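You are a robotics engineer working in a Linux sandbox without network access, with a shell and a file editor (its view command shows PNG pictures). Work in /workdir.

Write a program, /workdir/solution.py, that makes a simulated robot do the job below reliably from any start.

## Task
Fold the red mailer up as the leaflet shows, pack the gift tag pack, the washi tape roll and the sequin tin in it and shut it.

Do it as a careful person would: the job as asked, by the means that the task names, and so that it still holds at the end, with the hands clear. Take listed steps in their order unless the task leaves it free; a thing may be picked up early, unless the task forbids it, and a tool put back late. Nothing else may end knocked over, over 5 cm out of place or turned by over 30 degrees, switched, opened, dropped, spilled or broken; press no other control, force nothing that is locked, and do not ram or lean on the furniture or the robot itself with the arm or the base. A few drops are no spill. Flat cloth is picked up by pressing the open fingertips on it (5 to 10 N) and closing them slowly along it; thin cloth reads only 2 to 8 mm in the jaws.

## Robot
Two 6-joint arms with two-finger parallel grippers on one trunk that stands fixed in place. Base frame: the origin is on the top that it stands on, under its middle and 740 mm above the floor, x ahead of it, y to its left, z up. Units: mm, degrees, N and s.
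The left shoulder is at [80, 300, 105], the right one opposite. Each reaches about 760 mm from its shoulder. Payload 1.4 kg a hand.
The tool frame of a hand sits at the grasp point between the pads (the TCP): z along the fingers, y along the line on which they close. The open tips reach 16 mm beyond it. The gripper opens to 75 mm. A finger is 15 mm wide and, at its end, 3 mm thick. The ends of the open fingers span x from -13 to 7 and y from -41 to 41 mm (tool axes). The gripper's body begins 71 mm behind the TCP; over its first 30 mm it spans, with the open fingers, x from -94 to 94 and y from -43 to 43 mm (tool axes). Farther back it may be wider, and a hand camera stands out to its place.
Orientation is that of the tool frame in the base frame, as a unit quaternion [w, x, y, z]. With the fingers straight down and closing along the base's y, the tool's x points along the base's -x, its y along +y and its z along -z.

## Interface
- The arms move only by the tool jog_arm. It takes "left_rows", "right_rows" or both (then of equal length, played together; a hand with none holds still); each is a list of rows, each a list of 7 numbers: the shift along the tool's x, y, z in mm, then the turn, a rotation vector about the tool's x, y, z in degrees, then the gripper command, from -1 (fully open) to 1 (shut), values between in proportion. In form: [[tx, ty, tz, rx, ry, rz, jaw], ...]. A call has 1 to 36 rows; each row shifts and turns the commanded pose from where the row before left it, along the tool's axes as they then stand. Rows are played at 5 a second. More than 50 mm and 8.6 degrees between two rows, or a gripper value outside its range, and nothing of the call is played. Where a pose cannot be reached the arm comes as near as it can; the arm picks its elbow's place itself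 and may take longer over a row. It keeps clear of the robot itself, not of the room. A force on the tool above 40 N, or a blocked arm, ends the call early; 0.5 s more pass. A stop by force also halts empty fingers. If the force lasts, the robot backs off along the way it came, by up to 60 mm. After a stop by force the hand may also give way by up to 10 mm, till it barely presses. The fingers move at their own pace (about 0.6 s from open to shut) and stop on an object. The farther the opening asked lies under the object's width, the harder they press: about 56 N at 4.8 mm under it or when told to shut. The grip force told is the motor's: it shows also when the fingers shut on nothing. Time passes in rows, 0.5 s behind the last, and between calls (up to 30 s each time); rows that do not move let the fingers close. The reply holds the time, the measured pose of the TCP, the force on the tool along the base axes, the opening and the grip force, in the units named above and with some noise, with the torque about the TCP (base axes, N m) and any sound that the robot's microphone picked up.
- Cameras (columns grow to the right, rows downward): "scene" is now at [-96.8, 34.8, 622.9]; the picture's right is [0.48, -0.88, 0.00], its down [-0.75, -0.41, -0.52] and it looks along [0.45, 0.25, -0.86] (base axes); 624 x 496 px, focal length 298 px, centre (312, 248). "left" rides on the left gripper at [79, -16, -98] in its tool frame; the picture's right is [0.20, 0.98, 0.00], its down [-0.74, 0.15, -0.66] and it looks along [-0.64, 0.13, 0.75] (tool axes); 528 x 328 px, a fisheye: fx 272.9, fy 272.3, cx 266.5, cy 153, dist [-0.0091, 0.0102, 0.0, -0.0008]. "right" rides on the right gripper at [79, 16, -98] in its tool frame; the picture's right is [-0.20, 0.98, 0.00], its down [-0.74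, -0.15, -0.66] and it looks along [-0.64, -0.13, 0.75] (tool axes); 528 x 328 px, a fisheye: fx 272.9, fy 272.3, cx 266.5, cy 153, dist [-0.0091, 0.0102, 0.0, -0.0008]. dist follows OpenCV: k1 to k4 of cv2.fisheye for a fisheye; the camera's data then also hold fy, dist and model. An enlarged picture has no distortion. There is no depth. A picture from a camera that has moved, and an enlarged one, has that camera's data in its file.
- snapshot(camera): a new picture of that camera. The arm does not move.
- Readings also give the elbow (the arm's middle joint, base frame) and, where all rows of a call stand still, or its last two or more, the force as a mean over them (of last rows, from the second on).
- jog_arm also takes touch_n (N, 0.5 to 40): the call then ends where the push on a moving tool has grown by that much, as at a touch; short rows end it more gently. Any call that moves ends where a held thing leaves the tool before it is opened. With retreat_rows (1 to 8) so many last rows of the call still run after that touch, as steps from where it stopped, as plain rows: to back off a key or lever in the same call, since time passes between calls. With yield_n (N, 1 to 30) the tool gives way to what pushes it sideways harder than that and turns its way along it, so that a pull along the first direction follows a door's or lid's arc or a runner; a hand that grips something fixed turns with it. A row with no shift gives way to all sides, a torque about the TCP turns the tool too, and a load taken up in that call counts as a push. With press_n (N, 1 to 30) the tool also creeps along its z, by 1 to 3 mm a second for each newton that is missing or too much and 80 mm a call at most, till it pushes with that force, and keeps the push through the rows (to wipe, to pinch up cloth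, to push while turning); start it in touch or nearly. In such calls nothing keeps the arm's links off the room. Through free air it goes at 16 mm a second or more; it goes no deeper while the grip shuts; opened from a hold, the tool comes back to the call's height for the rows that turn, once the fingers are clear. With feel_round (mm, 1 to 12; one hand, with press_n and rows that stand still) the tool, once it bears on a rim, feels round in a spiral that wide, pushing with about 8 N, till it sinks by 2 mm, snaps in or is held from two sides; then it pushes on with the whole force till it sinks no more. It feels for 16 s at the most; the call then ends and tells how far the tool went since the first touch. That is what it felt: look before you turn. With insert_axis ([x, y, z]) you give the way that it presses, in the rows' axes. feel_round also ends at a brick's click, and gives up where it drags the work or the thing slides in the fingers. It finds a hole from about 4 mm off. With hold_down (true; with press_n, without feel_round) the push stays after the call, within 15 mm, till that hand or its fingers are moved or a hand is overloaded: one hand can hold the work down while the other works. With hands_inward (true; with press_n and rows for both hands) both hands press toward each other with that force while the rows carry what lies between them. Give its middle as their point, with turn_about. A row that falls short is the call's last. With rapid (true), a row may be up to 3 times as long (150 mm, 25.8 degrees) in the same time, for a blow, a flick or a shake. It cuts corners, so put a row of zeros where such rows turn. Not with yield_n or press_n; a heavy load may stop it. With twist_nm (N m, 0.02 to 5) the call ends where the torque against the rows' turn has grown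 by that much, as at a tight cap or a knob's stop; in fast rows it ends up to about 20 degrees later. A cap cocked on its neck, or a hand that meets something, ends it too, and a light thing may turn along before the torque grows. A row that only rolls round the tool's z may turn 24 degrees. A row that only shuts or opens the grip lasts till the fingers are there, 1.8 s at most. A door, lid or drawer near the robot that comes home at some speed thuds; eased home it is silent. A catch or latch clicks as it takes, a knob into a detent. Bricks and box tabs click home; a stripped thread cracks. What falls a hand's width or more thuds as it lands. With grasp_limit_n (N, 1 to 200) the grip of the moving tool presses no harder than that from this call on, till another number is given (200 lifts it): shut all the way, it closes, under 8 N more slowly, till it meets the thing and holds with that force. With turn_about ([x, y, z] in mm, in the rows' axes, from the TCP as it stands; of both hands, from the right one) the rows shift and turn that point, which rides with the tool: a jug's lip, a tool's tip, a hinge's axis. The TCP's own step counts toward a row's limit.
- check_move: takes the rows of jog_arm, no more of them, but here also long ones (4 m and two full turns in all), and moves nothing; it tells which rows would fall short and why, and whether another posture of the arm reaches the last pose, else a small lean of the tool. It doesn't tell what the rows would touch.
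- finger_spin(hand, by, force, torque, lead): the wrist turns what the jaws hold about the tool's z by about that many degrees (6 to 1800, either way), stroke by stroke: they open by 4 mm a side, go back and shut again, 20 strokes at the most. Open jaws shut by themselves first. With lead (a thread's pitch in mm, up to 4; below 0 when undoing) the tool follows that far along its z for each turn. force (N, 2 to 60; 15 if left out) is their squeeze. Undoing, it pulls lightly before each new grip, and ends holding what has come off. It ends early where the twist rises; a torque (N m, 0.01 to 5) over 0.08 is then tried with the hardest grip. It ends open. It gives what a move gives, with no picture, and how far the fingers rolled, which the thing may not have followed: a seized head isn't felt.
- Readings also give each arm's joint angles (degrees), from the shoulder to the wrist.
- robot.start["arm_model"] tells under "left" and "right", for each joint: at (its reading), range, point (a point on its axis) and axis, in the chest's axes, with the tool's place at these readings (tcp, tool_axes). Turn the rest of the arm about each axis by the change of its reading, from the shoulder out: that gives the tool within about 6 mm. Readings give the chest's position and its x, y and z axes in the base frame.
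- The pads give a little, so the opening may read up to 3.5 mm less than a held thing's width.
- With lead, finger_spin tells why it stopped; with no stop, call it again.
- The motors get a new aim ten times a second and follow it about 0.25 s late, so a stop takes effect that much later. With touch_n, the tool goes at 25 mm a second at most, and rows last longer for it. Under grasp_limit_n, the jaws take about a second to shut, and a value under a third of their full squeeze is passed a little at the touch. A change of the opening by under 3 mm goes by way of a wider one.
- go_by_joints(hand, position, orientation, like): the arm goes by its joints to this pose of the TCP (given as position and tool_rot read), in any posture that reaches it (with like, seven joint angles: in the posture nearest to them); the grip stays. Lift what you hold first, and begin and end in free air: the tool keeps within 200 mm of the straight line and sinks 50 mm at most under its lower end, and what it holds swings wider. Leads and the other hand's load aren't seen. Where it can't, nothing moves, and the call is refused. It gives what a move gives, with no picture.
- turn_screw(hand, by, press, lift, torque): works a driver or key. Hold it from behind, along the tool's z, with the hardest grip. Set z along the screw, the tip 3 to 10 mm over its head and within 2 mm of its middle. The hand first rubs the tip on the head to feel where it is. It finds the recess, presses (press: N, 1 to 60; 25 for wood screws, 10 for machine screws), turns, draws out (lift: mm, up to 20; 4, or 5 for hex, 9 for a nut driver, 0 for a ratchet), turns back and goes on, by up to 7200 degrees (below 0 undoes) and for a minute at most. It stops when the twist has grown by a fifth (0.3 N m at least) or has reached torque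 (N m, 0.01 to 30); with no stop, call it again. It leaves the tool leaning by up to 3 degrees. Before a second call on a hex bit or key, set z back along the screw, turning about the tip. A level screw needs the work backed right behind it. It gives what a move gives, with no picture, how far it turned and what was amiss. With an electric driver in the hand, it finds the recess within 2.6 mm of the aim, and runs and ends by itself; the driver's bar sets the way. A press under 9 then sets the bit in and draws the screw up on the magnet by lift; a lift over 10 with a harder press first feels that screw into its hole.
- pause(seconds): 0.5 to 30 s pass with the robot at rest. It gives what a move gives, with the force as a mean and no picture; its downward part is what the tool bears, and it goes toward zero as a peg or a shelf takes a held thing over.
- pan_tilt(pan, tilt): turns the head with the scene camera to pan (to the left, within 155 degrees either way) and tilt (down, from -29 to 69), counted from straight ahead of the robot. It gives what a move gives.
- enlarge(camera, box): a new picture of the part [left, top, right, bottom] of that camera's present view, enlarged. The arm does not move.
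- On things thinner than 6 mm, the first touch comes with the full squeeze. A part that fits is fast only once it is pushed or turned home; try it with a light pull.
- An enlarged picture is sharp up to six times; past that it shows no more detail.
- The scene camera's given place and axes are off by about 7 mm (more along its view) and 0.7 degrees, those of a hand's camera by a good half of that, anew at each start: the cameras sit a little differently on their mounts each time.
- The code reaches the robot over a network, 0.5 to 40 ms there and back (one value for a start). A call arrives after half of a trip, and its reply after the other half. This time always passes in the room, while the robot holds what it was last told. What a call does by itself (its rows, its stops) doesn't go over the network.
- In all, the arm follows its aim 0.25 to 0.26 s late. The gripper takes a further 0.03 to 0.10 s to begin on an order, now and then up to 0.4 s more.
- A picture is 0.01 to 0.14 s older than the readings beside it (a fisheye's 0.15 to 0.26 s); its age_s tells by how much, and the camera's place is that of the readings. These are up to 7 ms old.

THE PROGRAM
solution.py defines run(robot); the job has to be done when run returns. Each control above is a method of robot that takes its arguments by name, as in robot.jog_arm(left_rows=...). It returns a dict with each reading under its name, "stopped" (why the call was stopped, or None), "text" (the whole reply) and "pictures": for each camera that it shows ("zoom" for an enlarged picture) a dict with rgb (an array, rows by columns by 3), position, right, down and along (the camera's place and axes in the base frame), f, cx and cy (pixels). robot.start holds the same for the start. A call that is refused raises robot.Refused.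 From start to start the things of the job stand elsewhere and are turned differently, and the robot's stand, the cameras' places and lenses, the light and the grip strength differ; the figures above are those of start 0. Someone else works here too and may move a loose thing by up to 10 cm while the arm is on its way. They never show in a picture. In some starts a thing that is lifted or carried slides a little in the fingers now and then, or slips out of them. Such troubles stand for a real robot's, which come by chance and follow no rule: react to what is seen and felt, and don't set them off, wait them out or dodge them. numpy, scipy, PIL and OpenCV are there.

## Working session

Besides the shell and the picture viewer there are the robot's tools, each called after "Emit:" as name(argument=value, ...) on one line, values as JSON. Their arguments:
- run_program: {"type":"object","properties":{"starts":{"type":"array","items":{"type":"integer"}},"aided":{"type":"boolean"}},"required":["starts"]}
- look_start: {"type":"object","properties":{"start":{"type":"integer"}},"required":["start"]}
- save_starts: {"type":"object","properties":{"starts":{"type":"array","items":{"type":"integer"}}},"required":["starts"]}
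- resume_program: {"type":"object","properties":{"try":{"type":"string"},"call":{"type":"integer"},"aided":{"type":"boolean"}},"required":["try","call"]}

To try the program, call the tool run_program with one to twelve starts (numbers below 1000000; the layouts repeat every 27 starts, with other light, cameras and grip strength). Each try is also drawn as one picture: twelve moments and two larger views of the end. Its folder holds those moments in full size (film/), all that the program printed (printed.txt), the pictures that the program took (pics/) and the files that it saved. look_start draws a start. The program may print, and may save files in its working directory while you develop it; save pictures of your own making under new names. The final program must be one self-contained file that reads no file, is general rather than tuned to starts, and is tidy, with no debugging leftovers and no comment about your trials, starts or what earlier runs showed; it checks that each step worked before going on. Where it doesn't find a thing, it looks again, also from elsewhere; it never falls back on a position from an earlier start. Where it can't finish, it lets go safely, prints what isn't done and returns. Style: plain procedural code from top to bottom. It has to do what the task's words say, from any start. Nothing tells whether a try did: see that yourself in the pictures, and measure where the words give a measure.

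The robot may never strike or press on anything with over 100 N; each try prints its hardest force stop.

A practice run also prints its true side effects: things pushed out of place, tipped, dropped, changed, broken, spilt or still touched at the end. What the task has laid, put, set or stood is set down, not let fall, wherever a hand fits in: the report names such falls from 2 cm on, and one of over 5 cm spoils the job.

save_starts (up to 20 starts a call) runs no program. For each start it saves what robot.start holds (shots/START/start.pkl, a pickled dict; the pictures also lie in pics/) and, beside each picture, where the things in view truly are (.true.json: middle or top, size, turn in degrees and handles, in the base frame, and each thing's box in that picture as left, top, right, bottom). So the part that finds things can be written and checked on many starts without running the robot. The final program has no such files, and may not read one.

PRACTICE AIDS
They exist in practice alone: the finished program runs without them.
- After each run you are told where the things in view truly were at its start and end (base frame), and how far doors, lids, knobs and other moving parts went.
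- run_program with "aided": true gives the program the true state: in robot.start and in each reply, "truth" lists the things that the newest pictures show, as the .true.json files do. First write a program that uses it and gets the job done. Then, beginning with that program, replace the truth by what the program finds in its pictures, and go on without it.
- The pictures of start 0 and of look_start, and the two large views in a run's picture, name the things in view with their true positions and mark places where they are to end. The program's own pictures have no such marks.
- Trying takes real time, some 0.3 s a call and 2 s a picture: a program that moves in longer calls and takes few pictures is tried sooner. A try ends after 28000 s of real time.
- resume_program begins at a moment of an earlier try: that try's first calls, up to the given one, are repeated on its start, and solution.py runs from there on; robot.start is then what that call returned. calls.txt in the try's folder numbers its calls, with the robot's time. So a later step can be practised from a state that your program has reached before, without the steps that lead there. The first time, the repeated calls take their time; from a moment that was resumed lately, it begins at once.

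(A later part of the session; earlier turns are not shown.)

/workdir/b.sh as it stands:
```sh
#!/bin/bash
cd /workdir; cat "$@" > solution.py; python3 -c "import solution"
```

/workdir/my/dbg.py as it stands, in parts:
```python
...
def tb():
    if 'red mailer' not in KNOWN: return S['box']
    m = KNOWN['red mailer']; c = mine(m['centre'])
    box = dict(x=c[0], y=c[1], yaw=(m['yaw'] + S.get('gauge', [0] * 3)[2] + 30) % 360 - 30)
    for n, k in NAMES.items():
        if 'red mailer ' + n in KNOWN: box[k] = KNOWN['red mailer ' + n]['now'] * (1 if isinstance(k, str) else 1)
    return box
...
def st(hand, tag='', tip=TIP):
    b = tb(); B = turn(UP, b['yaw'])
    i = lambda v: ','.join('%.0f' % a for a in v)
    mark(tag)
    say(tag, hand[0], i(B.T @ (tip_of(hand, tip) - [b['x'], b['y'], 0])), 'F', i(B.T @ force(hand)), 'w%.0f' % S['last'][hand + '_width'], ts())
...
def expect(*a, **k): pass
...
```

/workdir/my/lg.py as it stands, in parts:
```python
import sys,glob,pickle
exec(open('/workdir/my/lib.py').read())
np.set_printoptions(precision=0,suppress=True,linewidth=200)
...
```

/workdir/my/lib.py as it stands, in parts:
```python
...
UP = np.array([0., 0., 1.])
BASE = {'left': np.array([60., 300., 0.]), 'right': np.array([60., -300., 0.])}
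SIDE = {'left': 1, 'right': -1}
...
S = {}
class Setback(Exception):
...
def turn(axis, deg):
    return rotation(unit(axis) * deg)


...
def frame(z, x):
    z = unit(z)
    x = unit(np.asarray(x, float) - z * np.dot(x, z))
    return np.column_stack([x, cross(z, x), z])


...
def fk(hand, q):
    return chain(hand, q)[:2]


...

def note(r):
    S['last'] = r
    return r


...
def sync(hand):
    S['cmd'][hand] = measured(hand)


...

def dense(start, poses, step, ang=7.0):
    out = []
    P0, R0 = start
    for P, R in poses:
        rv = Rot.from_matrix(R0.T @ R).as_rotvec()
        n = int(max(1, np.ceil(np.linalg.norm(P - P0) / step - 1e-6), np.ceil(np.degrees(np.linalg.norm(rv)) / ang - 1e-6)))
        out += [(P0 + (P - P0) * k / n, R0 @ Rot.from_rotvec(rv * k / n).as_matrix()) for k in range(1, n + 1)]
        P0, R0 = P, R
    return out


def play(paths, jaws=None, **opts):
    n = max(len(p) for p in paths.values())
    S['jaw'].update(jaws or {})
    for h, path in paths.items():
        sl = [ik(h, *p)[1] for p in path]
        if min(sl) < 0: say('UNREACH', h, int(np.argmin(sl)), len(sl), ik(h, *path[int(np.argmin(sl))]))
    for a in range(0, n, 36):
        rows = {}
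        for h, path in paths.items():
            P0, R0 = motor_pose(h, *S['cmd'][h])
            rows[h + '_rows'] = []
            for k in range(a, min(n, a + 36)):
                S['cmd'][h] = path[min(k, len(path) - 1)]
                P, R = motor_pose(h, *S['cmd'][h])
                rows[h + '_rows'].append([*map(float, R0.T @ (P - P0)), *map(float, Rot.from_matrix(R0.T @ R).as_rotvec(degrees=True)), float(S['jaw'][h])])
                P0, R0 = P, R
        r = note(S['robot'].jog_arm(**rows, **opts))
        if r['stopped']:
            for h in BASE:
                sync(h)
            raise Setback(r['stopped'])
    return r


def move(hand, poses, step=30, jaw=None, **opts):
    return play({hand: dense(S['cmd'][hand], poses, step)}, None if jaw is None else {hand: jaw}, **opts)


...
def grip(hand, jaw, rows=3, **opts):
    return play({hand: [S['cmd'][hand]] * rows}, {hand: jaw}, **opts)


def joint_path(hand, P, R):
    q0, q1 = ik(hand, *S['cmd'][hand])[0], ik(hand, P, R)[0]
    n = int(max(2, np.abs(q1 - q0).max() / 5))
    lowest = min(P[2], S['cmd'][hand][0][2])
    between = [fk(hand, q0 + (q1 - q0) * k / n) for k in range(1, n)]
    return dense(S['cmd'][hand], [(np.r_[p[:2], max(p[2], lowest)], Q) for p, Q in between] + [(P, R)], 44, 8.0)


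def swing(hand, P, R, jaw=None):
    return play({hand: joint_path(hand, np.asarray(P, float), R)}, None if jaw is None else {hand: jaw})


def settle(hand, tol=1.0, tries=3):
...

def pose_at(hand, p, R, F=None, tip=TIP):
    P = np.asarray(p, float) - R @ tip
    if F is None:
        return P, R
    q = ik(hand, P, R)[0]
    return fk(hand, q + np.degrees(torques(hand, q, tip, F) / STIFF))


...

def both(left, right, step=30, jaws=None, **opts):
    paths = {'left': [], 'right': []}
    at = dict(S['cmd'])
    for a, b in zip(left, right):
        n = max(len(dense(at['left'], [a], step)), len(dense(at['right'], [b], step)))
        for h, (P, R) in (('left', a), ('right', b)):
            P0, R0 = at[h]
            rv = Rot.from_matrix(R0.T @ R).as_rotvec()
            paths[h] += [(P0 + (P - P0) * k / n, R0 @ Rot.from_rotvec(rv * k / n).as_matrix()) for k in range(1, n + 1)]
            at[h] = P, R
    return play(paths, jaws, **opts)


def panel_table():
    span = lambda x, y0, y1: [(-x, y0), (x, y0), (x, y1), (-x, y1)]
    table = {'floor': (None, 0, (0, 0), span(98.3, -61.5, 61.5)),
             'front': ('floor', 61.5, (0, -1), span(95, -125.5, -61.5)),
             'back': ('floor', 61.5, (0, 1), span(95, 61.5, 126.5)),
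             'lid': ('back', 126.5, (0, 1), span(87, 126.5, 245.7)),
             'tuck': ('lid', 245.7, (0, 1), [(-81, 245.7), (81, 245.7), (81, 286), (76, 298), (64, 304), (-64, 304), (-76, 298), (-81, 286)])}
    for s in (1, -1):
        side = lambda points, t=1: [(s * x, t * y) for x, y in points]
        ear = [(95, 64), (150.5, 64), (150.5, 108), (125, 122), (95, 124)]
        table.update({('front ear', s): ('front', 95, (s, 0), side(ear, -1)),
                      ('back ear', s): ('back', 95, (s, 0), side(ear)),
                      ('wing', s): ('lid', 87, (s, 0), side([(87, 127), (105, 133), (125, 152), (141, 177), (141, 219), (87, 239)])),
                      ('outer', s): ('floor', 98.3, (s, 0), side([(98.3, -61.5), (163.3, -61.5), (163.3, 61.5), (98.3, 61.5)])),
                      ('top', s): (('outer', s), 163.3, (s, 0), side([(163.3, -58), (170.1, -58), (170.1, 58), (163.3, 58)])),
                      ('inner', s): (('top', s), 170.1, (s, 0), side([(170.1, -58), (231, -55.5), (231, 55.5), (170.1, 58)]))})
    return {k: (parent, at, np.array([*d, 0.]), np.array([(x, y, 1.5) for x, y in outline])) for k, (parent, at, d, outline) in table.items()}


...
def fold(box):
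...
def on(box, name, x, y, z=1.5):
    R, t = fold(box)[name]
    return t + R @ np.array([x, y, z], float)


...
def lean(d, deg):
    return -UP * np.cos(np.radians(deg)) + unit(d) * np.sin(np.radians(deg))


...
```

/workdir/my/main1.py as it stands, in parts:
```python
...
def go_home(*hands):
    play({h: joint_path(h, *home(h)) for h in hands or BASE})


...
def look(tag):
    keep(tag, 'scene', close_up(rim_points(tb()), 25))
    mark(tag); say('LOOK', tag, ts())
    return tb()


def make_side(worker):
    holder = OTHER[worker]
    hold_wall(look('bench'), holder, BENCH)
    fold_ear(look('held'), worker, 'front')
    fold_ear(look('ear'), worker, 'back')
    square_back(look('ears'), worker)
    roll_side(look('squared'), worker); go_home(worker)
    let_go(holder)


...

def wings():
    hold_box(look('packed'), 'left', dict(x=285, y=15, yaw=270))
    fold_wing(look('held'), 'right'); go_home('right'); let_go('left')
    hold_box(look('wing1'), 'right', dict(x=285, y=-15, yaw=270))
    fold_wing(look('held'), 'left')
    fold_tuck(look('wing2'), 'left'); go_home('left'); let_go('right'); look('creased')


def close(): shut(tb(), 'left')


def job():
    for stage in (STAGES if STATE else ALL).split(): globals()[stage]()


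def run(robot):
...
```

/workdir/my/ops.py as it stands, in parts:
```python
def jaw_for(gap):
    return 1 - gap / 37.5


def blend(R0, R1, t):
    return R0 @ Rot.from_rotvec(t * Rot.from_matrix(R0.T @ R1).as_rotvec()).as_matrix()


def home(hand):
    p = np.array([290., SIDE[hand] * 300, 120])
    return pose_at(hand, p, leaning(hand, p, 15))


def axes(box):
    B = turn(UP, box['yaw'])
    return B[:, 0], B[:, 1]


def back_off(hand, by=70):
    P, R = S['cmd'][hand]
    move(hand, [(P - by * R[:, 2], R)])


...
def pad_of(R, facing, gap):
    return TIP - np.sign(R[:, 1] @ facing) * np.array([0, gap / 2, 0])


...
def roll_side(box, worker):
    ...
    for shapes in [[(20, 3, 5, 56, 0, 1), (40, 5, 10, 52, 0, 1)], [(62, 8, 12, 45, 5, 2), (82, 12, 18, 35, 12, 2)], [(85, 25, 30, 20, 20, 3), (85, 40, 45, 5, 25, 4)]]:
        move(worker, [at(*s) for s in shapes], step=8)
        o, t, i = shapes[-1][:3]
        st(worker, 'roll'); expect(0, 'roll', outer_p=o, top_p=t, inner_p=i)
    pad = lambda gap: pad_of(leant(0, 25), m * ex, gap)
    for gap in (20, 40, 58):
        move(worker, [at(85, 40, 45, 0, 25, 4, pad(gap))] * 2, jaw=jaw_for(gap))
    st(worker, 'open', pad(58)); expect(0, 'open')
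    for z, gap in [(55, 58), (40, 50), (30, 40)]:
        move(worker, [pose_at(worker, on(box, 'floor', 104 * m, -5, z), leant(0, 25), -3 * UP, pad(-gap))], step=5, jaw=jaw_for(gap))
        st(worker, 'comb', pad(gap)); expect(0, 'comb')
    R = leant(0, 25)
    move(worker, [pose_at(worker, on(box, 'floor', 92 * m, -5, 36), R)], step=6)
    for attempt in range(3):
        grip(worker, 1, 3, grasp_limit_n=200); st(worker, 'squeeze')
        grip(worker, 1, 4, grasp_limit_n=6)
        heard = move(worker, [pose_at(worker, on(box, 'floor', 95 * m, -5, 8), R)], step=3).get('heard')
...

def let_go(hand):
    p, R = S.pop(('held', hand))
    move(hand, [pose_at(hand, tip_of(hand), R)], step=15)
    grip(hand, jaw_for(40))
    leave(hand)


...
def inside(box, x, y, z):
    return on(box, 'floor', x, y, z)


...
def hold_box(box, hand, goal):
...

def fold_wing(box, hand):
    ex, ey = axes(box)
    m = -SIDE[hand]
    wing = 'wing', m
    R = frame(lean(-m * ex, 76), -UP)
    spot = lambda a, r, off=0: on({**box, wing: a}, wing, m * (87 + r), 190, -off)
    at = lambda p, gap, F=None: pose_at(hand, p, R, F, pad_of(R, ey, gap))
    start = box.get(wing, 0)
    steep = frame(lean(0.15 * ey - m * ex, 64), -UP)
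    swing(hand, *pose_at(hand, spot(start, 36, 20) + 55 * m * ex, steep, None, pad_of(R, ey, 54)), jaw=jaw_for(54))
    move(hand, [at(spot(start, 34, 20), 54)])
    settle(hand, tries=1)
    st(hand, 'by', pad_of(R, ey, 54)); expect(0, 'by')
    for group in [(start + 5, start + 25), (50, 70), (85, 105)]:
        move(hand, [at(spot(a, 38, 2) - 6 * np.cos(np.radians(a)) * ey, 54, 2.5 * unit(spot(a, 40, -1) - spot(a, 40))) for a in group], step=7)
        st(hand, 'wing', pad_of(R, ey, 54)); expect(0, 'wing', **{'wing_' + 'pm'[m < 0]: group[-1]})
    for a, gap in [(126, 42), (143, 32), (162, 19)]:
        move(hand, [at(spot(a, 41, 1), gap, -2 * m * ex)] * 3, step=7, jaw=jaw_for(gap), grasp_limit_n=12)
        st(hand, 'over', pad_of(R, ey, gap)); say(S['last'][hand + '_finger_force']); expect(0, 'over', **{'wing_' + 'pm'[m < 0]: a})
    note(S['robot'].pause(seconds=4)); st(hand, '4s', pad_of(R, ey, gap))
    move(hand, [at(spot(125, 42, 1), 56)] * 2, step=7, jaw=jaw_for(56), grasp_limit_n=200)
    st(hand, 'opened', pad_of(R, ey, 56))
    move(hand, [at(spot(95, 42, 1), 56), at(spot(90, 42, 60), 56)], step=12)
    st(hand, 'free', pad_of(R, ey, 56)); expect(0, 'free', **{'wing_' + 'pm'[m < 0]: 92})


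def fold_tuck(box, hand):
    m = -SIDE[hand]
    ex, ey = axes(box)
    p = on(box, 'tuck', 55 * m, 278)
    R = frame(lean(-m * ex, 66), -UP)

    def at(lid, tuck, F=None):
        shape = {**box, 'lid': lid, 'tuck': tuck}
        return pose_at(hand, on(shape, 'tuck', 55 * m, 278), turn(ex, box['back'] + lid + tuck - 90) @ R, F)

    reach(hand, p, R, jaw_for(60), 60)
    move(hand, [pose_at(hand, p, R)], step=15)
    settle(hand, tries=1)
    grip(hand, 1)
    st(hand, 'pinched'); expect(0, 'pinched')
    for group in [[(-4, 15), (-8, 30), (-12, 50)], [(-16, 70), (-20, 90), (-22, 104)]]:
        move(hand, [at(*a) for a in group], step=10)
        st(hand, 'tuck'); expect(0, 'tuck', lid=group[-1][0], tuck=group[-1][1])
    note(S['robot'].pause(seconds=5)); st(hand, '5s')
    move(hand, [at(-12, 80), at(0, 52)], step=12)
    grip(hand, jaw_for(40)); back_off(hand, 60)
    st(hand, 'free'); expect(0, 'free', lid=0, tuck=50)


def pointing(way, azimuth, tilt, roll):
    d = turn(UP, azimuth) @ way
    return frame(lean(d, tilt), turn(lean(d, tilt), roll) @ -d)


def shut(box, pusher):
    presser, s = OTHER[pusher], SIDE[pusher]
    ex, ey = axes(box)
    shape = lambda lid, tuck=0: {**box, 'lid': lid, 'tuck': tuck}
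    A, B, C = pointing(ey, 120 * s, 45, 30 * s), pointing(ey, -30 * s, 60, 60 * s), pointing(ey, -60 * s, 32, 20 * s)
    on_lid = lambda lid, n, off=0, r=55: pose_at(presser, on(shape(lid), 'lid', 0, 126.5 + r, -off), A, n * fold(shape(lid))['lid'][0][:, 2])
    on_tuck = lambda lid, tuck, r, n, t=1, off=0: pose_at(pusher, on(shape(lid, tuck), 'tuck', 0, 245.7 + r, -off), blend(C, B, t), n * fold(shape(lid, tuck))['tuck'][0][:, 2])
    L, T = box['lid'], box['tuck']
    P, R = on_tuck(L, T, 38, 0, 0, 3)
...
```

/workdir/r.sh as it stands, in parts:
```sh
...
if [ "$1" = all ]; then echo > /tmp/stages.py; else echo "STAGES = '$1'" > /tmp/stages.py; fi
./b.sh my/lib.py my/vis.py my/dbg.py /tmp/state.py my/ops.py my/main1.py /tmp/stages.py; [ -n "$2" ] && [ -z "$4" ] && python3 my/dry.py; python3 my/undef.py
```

```bash
cd /workdir; python3 - <<'E'
s=open('my/lib.py').read()
s=s.replace("""def note(r):
    S['last'] = r
""","""def note(r):
    S['last'] = r
    S['clicks'] = S.get('clicks', 0) + str(r.get('heard')).count('click')
""")
a=s.index("def both("); b=s.index("def panel_table")
s=s[:a]+'''def both(*stations, step=30, jaw=None, **opts):
    paths, at = {h: [] for h in BASE}, dict(S['cmd'])
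    for station in stations:
        goal = {h: station(h) for h in BASE}
        n = max(len(dense(at[h], [goal[h]], step)) for h in BASE)
        for h in BASE:
            paths[h] += [between(at[h], goal[h], k / n) for k in range(1, n + 1)]
        at = goal
    return play(paths, None if jaw is None else dict.fromkeys(BASE, jaw), **opts)


'''+s[b:]
a=s.index("def dense("); b=s.index("def play(")
s=s[:a]+'''def blend(R0, R1, t):
    return R0 @ Rot.from_rotvec(t * Rot.from_matrix(R0.T @ R1).as_rotvec()).as_matrix()


def between(a, b, t):
    return a[0] + t * (b[0] - a[0]), blend(a[1], b[1], t)


def dense(start, poses, step, ang=7.0):
    out = []
    for a, b in zip([start, *poses], poses):
        turned = np.degrees(Rot.from_matrix(a[1].T @ b[1]).magnitude())
        n = int(max(1, np.ceil(max(np.linalg.norm(b[0] - a[0]) / step, turned / ang) - 1e-6)))
        out += [between(a, b, k / n) for k in range(1, n + 1)]
    return out


'''+s[b:]
s=s.replace("    between = [fk(","    stations = [fk(").replace("for p, Q in between]","for p, Q in stations]")
s=s.replace("""def pose_at(""","""def settle_both():
    goal = dict(S['cmd'])
    for hand in BASE:
        sync(hand)
    both(goal.get, goal.get)


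def pose_at(""")
open('my/lib.py','w').write(s)

s=open('my/ops.py').read()
a=s.index("def blend("); b=s.index("def home(")
s=s[:a]+s[b:]
a=s.index("    for z, gap in [(55, 58), (40, 50), (30, 40)]:"); b=s.index("def let_go")
s=s[:a]+'''    for z, gap in [(55, 58), (40, 50), (30, 40), (24, 32)]:
        move(worker, [pose_at(worker, on(box, 'floor', 104 * m, -5, z), leant(0, 25), -3 * UP, pad(-gap))], step=5, jaw=jaw_for(gap))
        st(worker, 'comb', pad(gap)); expect(0, 'comb')
    locked = lock_side(box, worker, leant(0, 25))
    expect(0, 'pinch', outer_p=90, top_p=90, inner_p=90)
    grip(worker, jaw_for(36), grasp_limit_n=200); back_off(worker, 90)
    st(worker, 'done')
    return locked


def lock_side(box, hand, R):
    at = lambda z: pose_at(hand, inside(box, -94 * SIDE[hand], -5, z), R)
    clicks = S['clicks']
    for newtons in (6, 3, 12, 2, 8):
        move(hand, [at(24)], step=6)
        for _ in range(7):
            squeezed = grip(hand, 1, 3, grasp_limit_n=200)[hand + '_width']; st(hand, 'squeeze')
            grip(hand, 1, 3, grasp_limit_n=5 if squeezed > 11.5 else newtons)
            if squeezed <= 11.5:
                break
        move(hand, [at(0)], step=3); st(hand, 'drag')
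        if DRY or S['clicks'] > clicks:
            return True
        grip(hand, jaw_for(14)); st(hand, 'eased')
        if S['clicks'] > clicks:
            return True
        move(hand, [at(36)], step=8)
    return False


'''+s[b:]
a=s.index("def fold_wing"); b=s.index("def fold_tuck")
s=s[:a]+'''def wing_spot(box, hand, angle, r, off=0):
    m = -SIDE[hand]
    return on({**box, ('wing', m): angle}, ('wing', m), m * (87 + r), 192, -off)


def bend_wings(box):
    ex = axes(box)[0]
    now = {h: box.get(('wing', -SIDE[h]), 0) for h in BASE}

    def at(hand, angle, r=30):
        R = turn(UP, SIDE[hand] * angle) @ frame(lean(SIDE[hand] * ex, 55), -UP)
        return pose_at(hand, wing_spot(box, hand, angle, r, -1.5), R)

    play({h: joint_path(h, *at(h, now[h], 100)) for h in BASE}, dict.fromkeys(BASE, jaw_for(56)))
    both(lambda h: at(h, now[h]), step=20)
    settle_both()
    st('left', 'astride'); expect(0, 'astride')
    both(*[S['cmd'].get] * 4, jaw=1, grasp_limit_n=25)
    st('left', 'pinched'); st('right', '')
    for goal in (dict(left=132, right=40), dict(left=62, right=132), dict(left=62, right=62)):
        both(*[lambda h, t=t: at(h, now[h] + t * (goal[h] - now[h])) for t in np.linspace(0, 1, 11)[1:]], step=15)
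        now = goal
        st('left', 'bent'); st('right', ''); expect(0, 'bent', wing_m=now['left'], wing_p=now['right'])
    both(*[S['cmd'].get] * 2, jaw=jaw_for(40), grasp_limit_n=200)
    both(lambda h: at(h, now[h], 85), lambda h: at(h, 20, 125))
    st('left', 'free'); expect(0, 'free')


def crease_wings(box):
    ex, ey = axes(box)
    R = {h: frame(lean(SIDE[h] * ex, 72), -UP) for h in BASE}
    start = {h: box.get(('wing', -SIDE[h]), 0) for h in BASE}

    def at(hand, angle, r, gap, newtons=0, off=0):
        return pose_at(hand, wing_spot(box, hand, angle, r) - off * SIDE[hand] * ex, R[hand], newtons * SIDE[hand] * ex, pad_of(R[hand], ey, gap))

    tips = lambda tag, gap: [st(h, tag, pad_of(R[h], ey, gap)) for h in BASE]
    play({h: joint_path(h, *at(h, start[h], 38, 62, 0, 45)) for h in BASE}, dict.fromkeys(BASE, jaw_for(62)))
    both(lambda h: at(h, start[h], 38, 62, 0, 16), step=15)
    settle_both()
    tips('by', 62); expect(0, 'by')
    for angles in [(75, 90), (100, 112)]:
        both(*[lambda h, a=a: at(h, a, 38, 62, 3) for a in angles], step=6)
        tips('pushed', 62); expect(0, 'pushed', wing_m=angles[-1], wing_p=angles[-1])
    for angle, gap in [(130, 42), (146, 30), (162, 18)]:
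        both(*[lambda h: at(h, angle, 41, gap, 3)] * 3, step=6, jaw=jaw_for(gap), grasp_limit_n=14)
        tips('over', gap); expect(0, 'over', wing_m=angle, wing_p=angle)
    note(S['robot'].pause(seconds=4)); tips('4s', gap)
    both(*[lambda h: at(h, 125, 41, 56)] * 2, step=7, jaw=jaw_for(56), grasp_limit_n=200)
    both(lambda h: at(h, 95, 41, 56), lambda h: at(h, 90, 41, 56, 0, 70), step=12)
    tips('free', 56); expect(0, 'free', wing_m=92, wing_p=92)


'''+s[b:]
a=s.index("def shut(")
s=s[:a]+'''def back_stop(box, hand):
    ex, ey = axes(box)
    m = -SIDE[hand]
    R = frame(lean(turn(UP, 24 * m) @ (-m * ex), 62), -UP)
    at = lambda x, y, z, F=None: pose_at(hand, inside(box, m * x, y, z), R, F)
    swing(hand, *at(150, 125, 70), jaw=1)
    expect(0, 'beside')
    move(hand, [at(14, 84, 48)])
    settle(hand, tries=1)
    move(hand, [at(14, 60, 48, -2 * ey)], step=6)
    st(hand, 'behind'); expect(0, 'behind')


def shut(box, hand):
    s = SIDE[hand]
    ex, ey = axes(box)
    shape = lambda lid, tuck=0: {**box, 'lid': lid, 'tuck': tuck}
    level, steep = pointing(ey, -30 * s, 60, 60 * s), pointing(ey, -60 * s, 32, 20 * s)
    on_tuck = lambda lid, tuck, r, n, t=1, off=0: pose_at(hand, on(shape(lid, tuck), 'tuck', 10 * s, 245.7 + r, -off), blend(steep, level, t), n * fold(shape(lid, tuck))['tuck'][0][:, 2])
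    on_lid = lambda lid, n, off=0: pose_at(hand, on(shape(lid), 'lid', 0, 222, -off), steep, -n * UP)
    L, T = box['lid'], box['tuck']
    P, R = on_tuck(L, T, 38, 0, 0, 3)
    swing(hand, P + 30 * UP, R, jaw=1)
    move(hand, [(P + 14 * UP, R)])
    settle(hand, tries=1)
    st(hand, 'over'); expect(0, 'over')
    for group in [[(L, T, 0), (L + 6, T + 10, 0), (15, 66, 0.1)], [(26, 66, 0.3), (37, 66, 0.5)], [(45, 74, 0.7), (48, 88, 0.9)]]:
        move(hand, [on_tuck(lid, tuck, 38, 2, t) for lid, tuck, t in group], step=6)
        st(hand, 'lower'); expect(0, 'lower', lid=group[-1][0], tuck=group[-1][1])
    look('lowered')
    for group in [[(48, 100, 38), (50, 114, 38)], [(58, 114, 36), (65, 112, 32)], [(72, 108, 26)]]:
        move(hand, [on_tuck(lid, tuck, r, 5) for lid, tuck, r in group], step=5)
        st(hand, 'enter'); expect(0, 'enter', lid=group[-1][0], tuck=group[-1][1])
    look('entered')
    move(hand, [on_tuck(72, 104, 22, 0, 1, 14), on_tuck(72, 104, -22, 0, 0.6, 14)], step=10)
    st(hand, 'up'); expect(0, 'up')
    move(hand, [on_lid(70, 0, 22)], step=12)
    move(hand, [on_lid(80, 4), on_lid(91, 10)], step=5)
    st(hand, 'shut'); expect(0, 'shut', lid=90, tuck=90)
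    note(S['robot'].pause(seconds=10)); st(hand, '10s')
    move(hand, [on_lid(90, 0), on_lid(90, 0, 50)], step=10)
    st(hand, 'off')
'''
open('my/ops.py','w').write(s)
s=open('my/main1.py').read()
a=s.index("def wings():"); b=s.index("def job():")
s=s[:a]+'''def wings():
    bend_wings(look('packed'))
    crease_wings(look('bent')); go_home()
    hold_box(look('creased'), 'right', dict(x=285, y=-15, yaw=270))
    fold_tuck(look('held'), 'left'); go_home('left'); let_go('right'); look('folded')


def close():
    back_stop(tb(), 'right')
    shut(look('backed'), 'left')
    go_home('left'); back_off('right', 150); go_home()
    note(S['robot'].pause(seconds=10)); look('end')


'''+s[b:]
s=s.replace("    roll_side(look('squared'), worker); go_home(worker)\n","    if not roll_side(look('squared'), worker): raise Setback('lock')\n    go_home(worker)\n")
open('my/main1.py','w').write(s)
E
python3 my/state.py 069_start22 | tr ';' '\n' | grep packed
```

```text
 378 packed packed
```

```bash
cd /workdir; ls; cat r.sh; wc -l my/*.py; cat my/lib.py
```

```text
b.sh
my
pics
r.sh
runs
shots
solution.py
start0
#!/bin/bash
# r.sh "stages" [run call [nodry]]: build the pipeline with these stages, optionally from a saved state, and dry-run it
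cd /workdir; if [ -n "$2" ]; then python3 my/state.py $2 $3 > /tmp/state.py; else echo > /tmp/state.py; fi
if [ "$1" = all ]; then echo > /tmp/stages.py; else echo "STAGES = '$1'" > /tmp/stages.py; fi
./b.sh my/lib.py my/vis.py my/dbg.py /tmp/state.py my/ops.py my/main1.py /tmp/stages.py; [ -n "$2" ] && [ -z "$4" ] && python3 my/dry.py; python3 my/undef.py
     9 my/an.py
    26 my/c1.py
    69 my/cal.py
    48 my/cal2.py
     9 my/cal3.py
    53 my/cal4.py
    35 my/cal5.py
    34 my/cm.py
    62 my/dbg.py
    71 my/dry.py
    12 my/e10.py
     8 my/e11.py
    15 my/e12.py
    10 my/e13.py
     5 my/e14.py
     6 my/e15.py
     6 my/e16.py
     4 my/e17.py
     4 my/e18.py
    15 my/e19.py
    28 my/e20.py
    26 my/e21.py
    13 my/e22.py
    16 my/e7.py
    21 my/e8.py
    15 my/e9.py
    95 my/geo.py
    24 my/kin.py
     8 my/lg.py
   317 my/lib.py
   133 my/main1.py
    16 my/mo.py
    20 my/mont.py
   550 my/ops.py
    22 my/packsearch.py
    23 my/rect.py
    12 my/state.py
    13 my/stiff.py
    41 my/t.py
    15 my/top.py
    14 my/tv.py
     7 my/undef.py
    20 my/v1.py
    51 my/views.py
   249 my/vis.py
  2250 total
import cv2
import numpy as np
from scipy.ndimage import map_coordinates
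from scipy.optimize import least_squares
from scipy.spatial.transform import Rotation as Rot
UP = np.array([0., 0., 1.])
BASE = {'left': np.array([60., 300., 0.]), 'right': np.array([60., -300., 0.])}
SIDE = {'left': 1, 'right': -1}
OTHER = {'left': 'right', 'right': 'left'}
LIMITS = np.array([[-148, 148], [-88, 118], [2, 175], [-88, 88], [-88, 88], [-118, 118]], float)
STIFF = np.array([80., 80, 60, 10, 12, 10]) * 1000
SAG = np.array([0, 0.45 / 400, 0.4 / 400, 0.35 / 100, 0.8 / 100, 0])
USUAL_ERROR = np.array([0, 0, 0, 0, 0, 0, 0, 0, 0, 0, -0.7, -0.6, 0, 0, 0, 0, 0, 0])
ERROR_SPREAD = np.array([1, 1, 1, 2, 2, 2.5, 4, 4, 2, 0.3, 0.3, 0.4, 4, 4, 4, 0.4, 0.4, 0.4])
TIP = np.array([-1., 0, 15.])
S = {}


class Setback(Exception):
    pass


def unit(v):
    v = np.asarray(v, float)
    return v / np.sqrt(v @ v)


def rotation(degrees):
    return cv2.Rodrigues(np.radians(np.asarray(degrees, float)))[0]


def turn(axis, deg):
    return rotation(unit(axis) * deg)


def cross(a, b):
    return np.array([a[1] * b[2] - a[2] * b[1], a[2] * b[0] - a[0] * b[2], a[0] * b[1] - a[1] * b[0]])


def frame(z, x):
    z = unit(z)
    x = unit(np.asarray(x, float) - z * np.dot(x, z))
    return np.column_stack([x, cross(z, x), z])


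def ik(hand, P, R):
    W = P - 166.3 * R[:, 2] - 44 * R[:, 0] - BASE[hand]
    az = np.arctan2(W[1], W[0])
    r = np.array([np.cos(az), np.sin(az), 0])
    n = cross(UP, r)
    side = np.arcsin(np.clip(R[:, 2] @ n, -1, 1))
    pitch = np.arctan2(R[:, 2] @ r, R[2, 2]) % (2 * np.pi)
    u, v = W @ r - 20 - 74 * np.sin(pitch), W[2] - 105 - 74 * np.cos(pitch)
    c = (u * u + v * v - 264 ** 2 - 252.2 ** 2) / (2 * 264 * 252.2)
    e = np.arccos(np.clip(c, -1, 1))
    sh = np.arctan2(u, v) - np.arctan2(252.2 * np.sin(e), 264 + 252.2 * np.cos(e))
    el = e + np.radians(13.76)
    x0 = r * np.cos(pitch) - UP * np.sin(pitch)
    roll = np.arctan2(cross(x0, R[:, 0]) @ R[:, 2], x0 @ R[:, 0])
    q = np.degrees([az, sh, el, pitch - sh - el, side, roll])
    slack = min((q - LIMITS[:, 0]).min(), (LIMITS[:, 1] - q).min(), np.degrees(e) - 12 if c < 1 else -12 - 100 * (c - 1))
    return q, slack


def chain(hand, q):
    az, sh, el, wr, side, roll = np.radians(q)
    r = np.array([np.cos(az), np.sin(az), 0])
    n = cross(UP, r)
    along = lambda a: r * np.sin(a) + UP * np.cos(a)
    pitch = sh + el + wr
    shoulder = BASE[hand] + 20 * r + 105 * UP
    elbow = shoulder + 264 * along(sh)
    wrist = elbow + 252.2 * along(sh + el - np.radians(13.76))
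    W = wrist + 74 * along(pitch)
    z = along(pitch) * np.cos(side) + n * np.sin(side)
    R = frame(z, turn(z, np.degrees(roll)) @ along(pitch + np.pi / 2))
    return W + 166.3 * z + 44 * R[:, 0], R, [BASE[hand], shoulder, elbow, wrist, W, W], [UP, n, n, n, -along(pitch + np.pi / 2), z]


def fk(hand, q):
    return chain(hand, q)[:2]


def torques(hand, q, point, F):
    P, R, joints, axes = chain(hand, q)
    return np.array([axis @ cross(P + R @ point - joint, F) for joint, axis in zip(joints, axes)])


def sagged(hand, q):
    return q + SAG * torques(hand, q, np.array([-35, 0, -110]), -UP)


def corrected(hand, q, error):
    P, R = fk(hand, q + error[:6])
    Q = rotation([error[9], error[10], 0])
    return BASE[hand] + error[6:9] + (1 + error[11] / 100) * Q @ (P - BASE[hand]), Q @ R


def true_pose(hand, P, R):
    return corrected(hand, sagged(hand, ik(hand, P, R)[0]), S['error'][hand])


def motor_pose(hand, P, R):
    p, Q = P, R
    for _ in range(3):
        got, turned = true_pose(hand, p, Q) if ik(hand, p, Q)[1] > -12 else (P, R)
        p, Q = p + P - got, R @ turned.T @ Q
    return p, Q


def note(r):
    S['last'] = r
    S['clicks'] = S.get('clicks', 0) + str(r.get('heard')).count('click')
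    return r


def reading(hand):
    r = S['last']
    w, x, y, z = r[hand + '_tool_rot']
    return np.array(r[hand + '_position'], float), Rot.from_quat([x, y, z, w]).as_matrix()


def measured(hand):
    return true_pose(hand, *reading(hand))


def force(hand):
    return np.array(S['last'][hand + '_ft_force'])


def sync(hand):
    S['cmd'][hand] = measured(hand)


def begin(robot):
    S.update(robot=robot, last=robot.start, cmd={}, jaw={}, error=dict(scene=np.zeros(6), left=USUAL_ERROR, right=USUAL_ERROR))
    for h in BASE:
        sync(h)
        S['jaw'][h] = 1 - 2 * min(robot.start[h + '_width'], 75) / 75
        if S['jaw'][h] > 0.9: S['jaw'][h] = 1
        if S['jaw'][h] < -0.97: S['jaw'][h] = -1


def blend(R0, R1, t):
    return R0 @ Rot.from_rotvec(t * Rot.from_matrix(R0.T @ R1).as_rotvec()).as_matrix()


def between(a, b, t):
    return a[0] + t * (b[0] - a[0]), blend(a[1], b[1], t)


def dense(start, poses, step, ang=7.0):
    out = []
    for a, b in zip([start, *poses], poses):
        turned = np.degrees(Rot.from_matrix(a[1].T @ b[1]).magnitude())
        n = int(max(1, np.ceil(max(np.linalg.norm(b[0] - a[0]) / step, turned / ang) - 1e-6)))
        out += [between(a, b, k / n) for k in range(1, n + 1)]
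    return out


def play(paths, jaws=None, **opts):
    n = max(len(p) for p in paths.values())
    S['jaw'].update(jaws or {})
    for h, path in paths.items():
        sl = [ik(h, *p)[1] for p in path]
        if min(sl) < 0: say('UNREACH', h, int(np.argmin(sl)), len(sl), ik(h, *path[int(np.argmin(sl))]))
    for a in range(0, n, 36):
        rows = {}
        for h, path in paths.items():
            P0, R0 = motor_pose(h, *S['cmd'][h])
            rows[h + '_rows'] = []
            for k in range(a, min(n, a + 36)):
                S['cmd'][h] = path[min(k, len(path) - 1)]
                P, R = motor_pose(h, *S['cmd'][h])
                rows[h + '_rows'].append([*map(float, R0.T @ (P - P0)), *map(float, Rot.from_matrix(R0.T @ R).as_rotvec(degrees=True)), float(S['jaw'][h])])
                P0, R0 = P, R
        r = note(S['robot'].jog_arm(**rows, **opts))
        if r['stopped']:
            for h in BASE:
                sync(h)
            raise Setback(r['stopped'])
    return r


def move(hand, poses, step=30, jaw=None, **opts):
    return play({hand: dense(S['cmd'][hand], poses, step)}, None if jaw is None else {hand: jaw}, **opts)


def shift(hand, d, step=30, **opts):
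    P, R = S['cmd'][hand]
    return move(hand, [(P + np.asarray(d, float), R)], step, **opts)


def grip(hand, jaw, rows=3, **opts):
    return play({hand: [S['cmd'][hand]] * rows}, {hand: jaw}, **opts)


def joint_path(hand, P, R):
    q0, q1 = ik(hand, *S['cmd'][hand])[0], ik(hand, P, R)[0]
    n = int(max(2, np.abs(q1 - q0).max() / 5))
    lowest = min(P[2], S['cmd'][hand][0][2])
    stations = [fk(hand, q0 + (q1 - q0) * k / n) for k in range(1, n)]
    return dense(S['cmd'][hand], [(np.r_[p[:2], max(p[2], lowest)], Q) for p, Q in stations] + [(P, R)], 44, 8.0)


def swing(hand, P, R, jaw=None):
    return play({hand: joint_path(hand, np.asarray(P, float), R)}, None if jaw is None else {hand: jaw})


def settle(hand, tol=1.0, tries=3):
    goal = S['cmd'][hand]
    for _ in range(tries):
        sync(hand)
        if np.linalg.norm(S['cmd'][hand][0] - goal[0]) < tol:
            break
        move(hand, [goal, goal])
    S['cmd'][hand] = goal


def settle_both():
    goal = dict(S['cmd'])
    for hand in BASE:
        sync(hand)
    both(goal.get, goal.get)


def pose_at(hand, p, R, F=None, tip=TIP):
    P = np.asarray(p, float) - R @ tip
    if F is None:
        return P, R
    q = ik(hand, P, R)[0]
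    return fk(hand, q + np.degrees(torques(hand, q, tip, F) / STIFF))


def leaning(hand, p, tilt, roll=0):
    r = unit((np.asarray(p) - BASE[hand]) * [1, 1, 0])
    z = -UP * np.cos(np.radians(tilt)) + r * np.sin(np.radians(tilt))
    return frame(z, turn(z, roll) @ -r)


def both(*stations, step=30, jaw=None, **opts):
    paths, at = {h: [] for h in BASE}, dict(S['cmd'])
    for station in stations:
        goal = {h: station(h) for h in BASE}
        n = max(len(dense(at[h], [goal[h]], step)) for h in BASE)
        for h in BASE:
            paths[h] += [between(at[h], goal[h], k / n) for k in range(1, n + 1)]
        at = goal
    return play(paths, None if jaw is None else dict.fromkeys(BASE, jaw), **opts)


def panel_table():
    span = lambda x, y0, y1: [(-x, y0), (x, y0), (x, y1), (-x, y1)]
    table = {'floor': (None, 0, (0, 0), span(98.3, -61.5, 61.5)),
             'front': ('floor', 61.5, (0, -1), span(95, -125.5, -61.5)),
             'back': ('floor', 61.5, (0, 1), span(95, 61.5, 126.5)),
             'lid': ('back', 126.5, (0, 1), span(87, 126.5, 245.7)),
             'tuck': ('lid', 245.7, (0, 1), [(-81, 245.7), (81, 245.7), (81, 286), (76, 298), (64, 304), (-64, 304), (-76, 298), (-81, 286)])}
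    for s in (1, -1):
        side = lambda points, t=1: [(s * x, t * y) for x, y in points]
        ear = [(95, 64), (150.5, 64), (150.5, 108), (125, 122), (95, 124)]
        table.update({('front ear', s): ('front', 95, (s, 0), side(ear, -1)),
                      ('back ear', s): ('back', 95, (s, 0), side(ear)),
                      ('wing', s): ('lid', 87, (s, 0), side([(87, 127), (105, 133), (125, 152), (141, 177), (141, 219), (87, 239)])),
                      ('outer', s): ('floor', 98.3, (s, 0), side([(98.3, -61.5), (163.3, -61.5), (163.3, 61.5), (98.3, 61.5)])),
                      ('top', s): (('outer', s), 163.3, (s, 0), side([(163.3, -58), (170.1, -58), (170.1, 58), (163.3, 58)])),
                      ('inner', s): (('top', s), 170.1, (s, 0), side([(170.1, -58), (231, -55.5), (231, 55.5), (170.1, 58)]))})
    return {k: (parent, at, np.array([*d, 0.]), np.array([(x, y, 1.5) for x, y in outline])) for k, (parent, at, d, outline) in table.items()}


PANELS = panel_table()


def fold(box):
    placed = {}
    for name, (parent, at, d, _) in PANELS.items():
        if parent is None:
            placed[name] = turn(UP, box['yaw']), np.array([box['x'], box['y'], 0.])
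            continue
        R, t = placed[parent]
        hinge = d * at + 1.5 * UP
        Q = turn(cross(d, UP), box.get(name, 0))
        placed[name] = R @ Q, t + R @ (hinge - Q @ hinge)
    return placed


def on(box, name, x, y, z=1.5):
    R, t = fold(box)[name]
    return t + R @ np.array([x, y, z], float)


def tool(hand, p, z, y):
    z = unit(z)
    return max((frame(z, cross(s * np.asarray(y, float), z)) for s in (1, -1)), key=lambda R: ik(hand, *pose_at(hand, p, R))[1])


def lean(d, deg):
    return -UP * np.cos(np.radians(deg)) + unit(d) * np.sin(np.radians(deg))


def tip_of(hand, tip=TIP):
    P, R = measured(hand)
    return P + R @ tip


def press(hand, p, R, newtons, aside=0):
    move(hand, [pose_at(hand, p + 12 * UP, R)], step=20)
    settle(hand, tries=1)
    move(hand, [pose_at(hand, p, R), pose_at(hand, p, R, -4 * UP)], step=8)
    p = tip_of(hand)
    move(hand, [pose_at(hand, p, R, -newtons * UP), pose_at(hand, p, R, aside - newtons * UP)], step=12)
    S['held', hand] = p, R


def unpress(hand, rise=40):
    p, R = tip_of(hand), S.pop(('held', hand))[1]
    move(hand, [pose_at(hand, p, R), pose_at(hand, p + rise * UP, R)], step=15)
```

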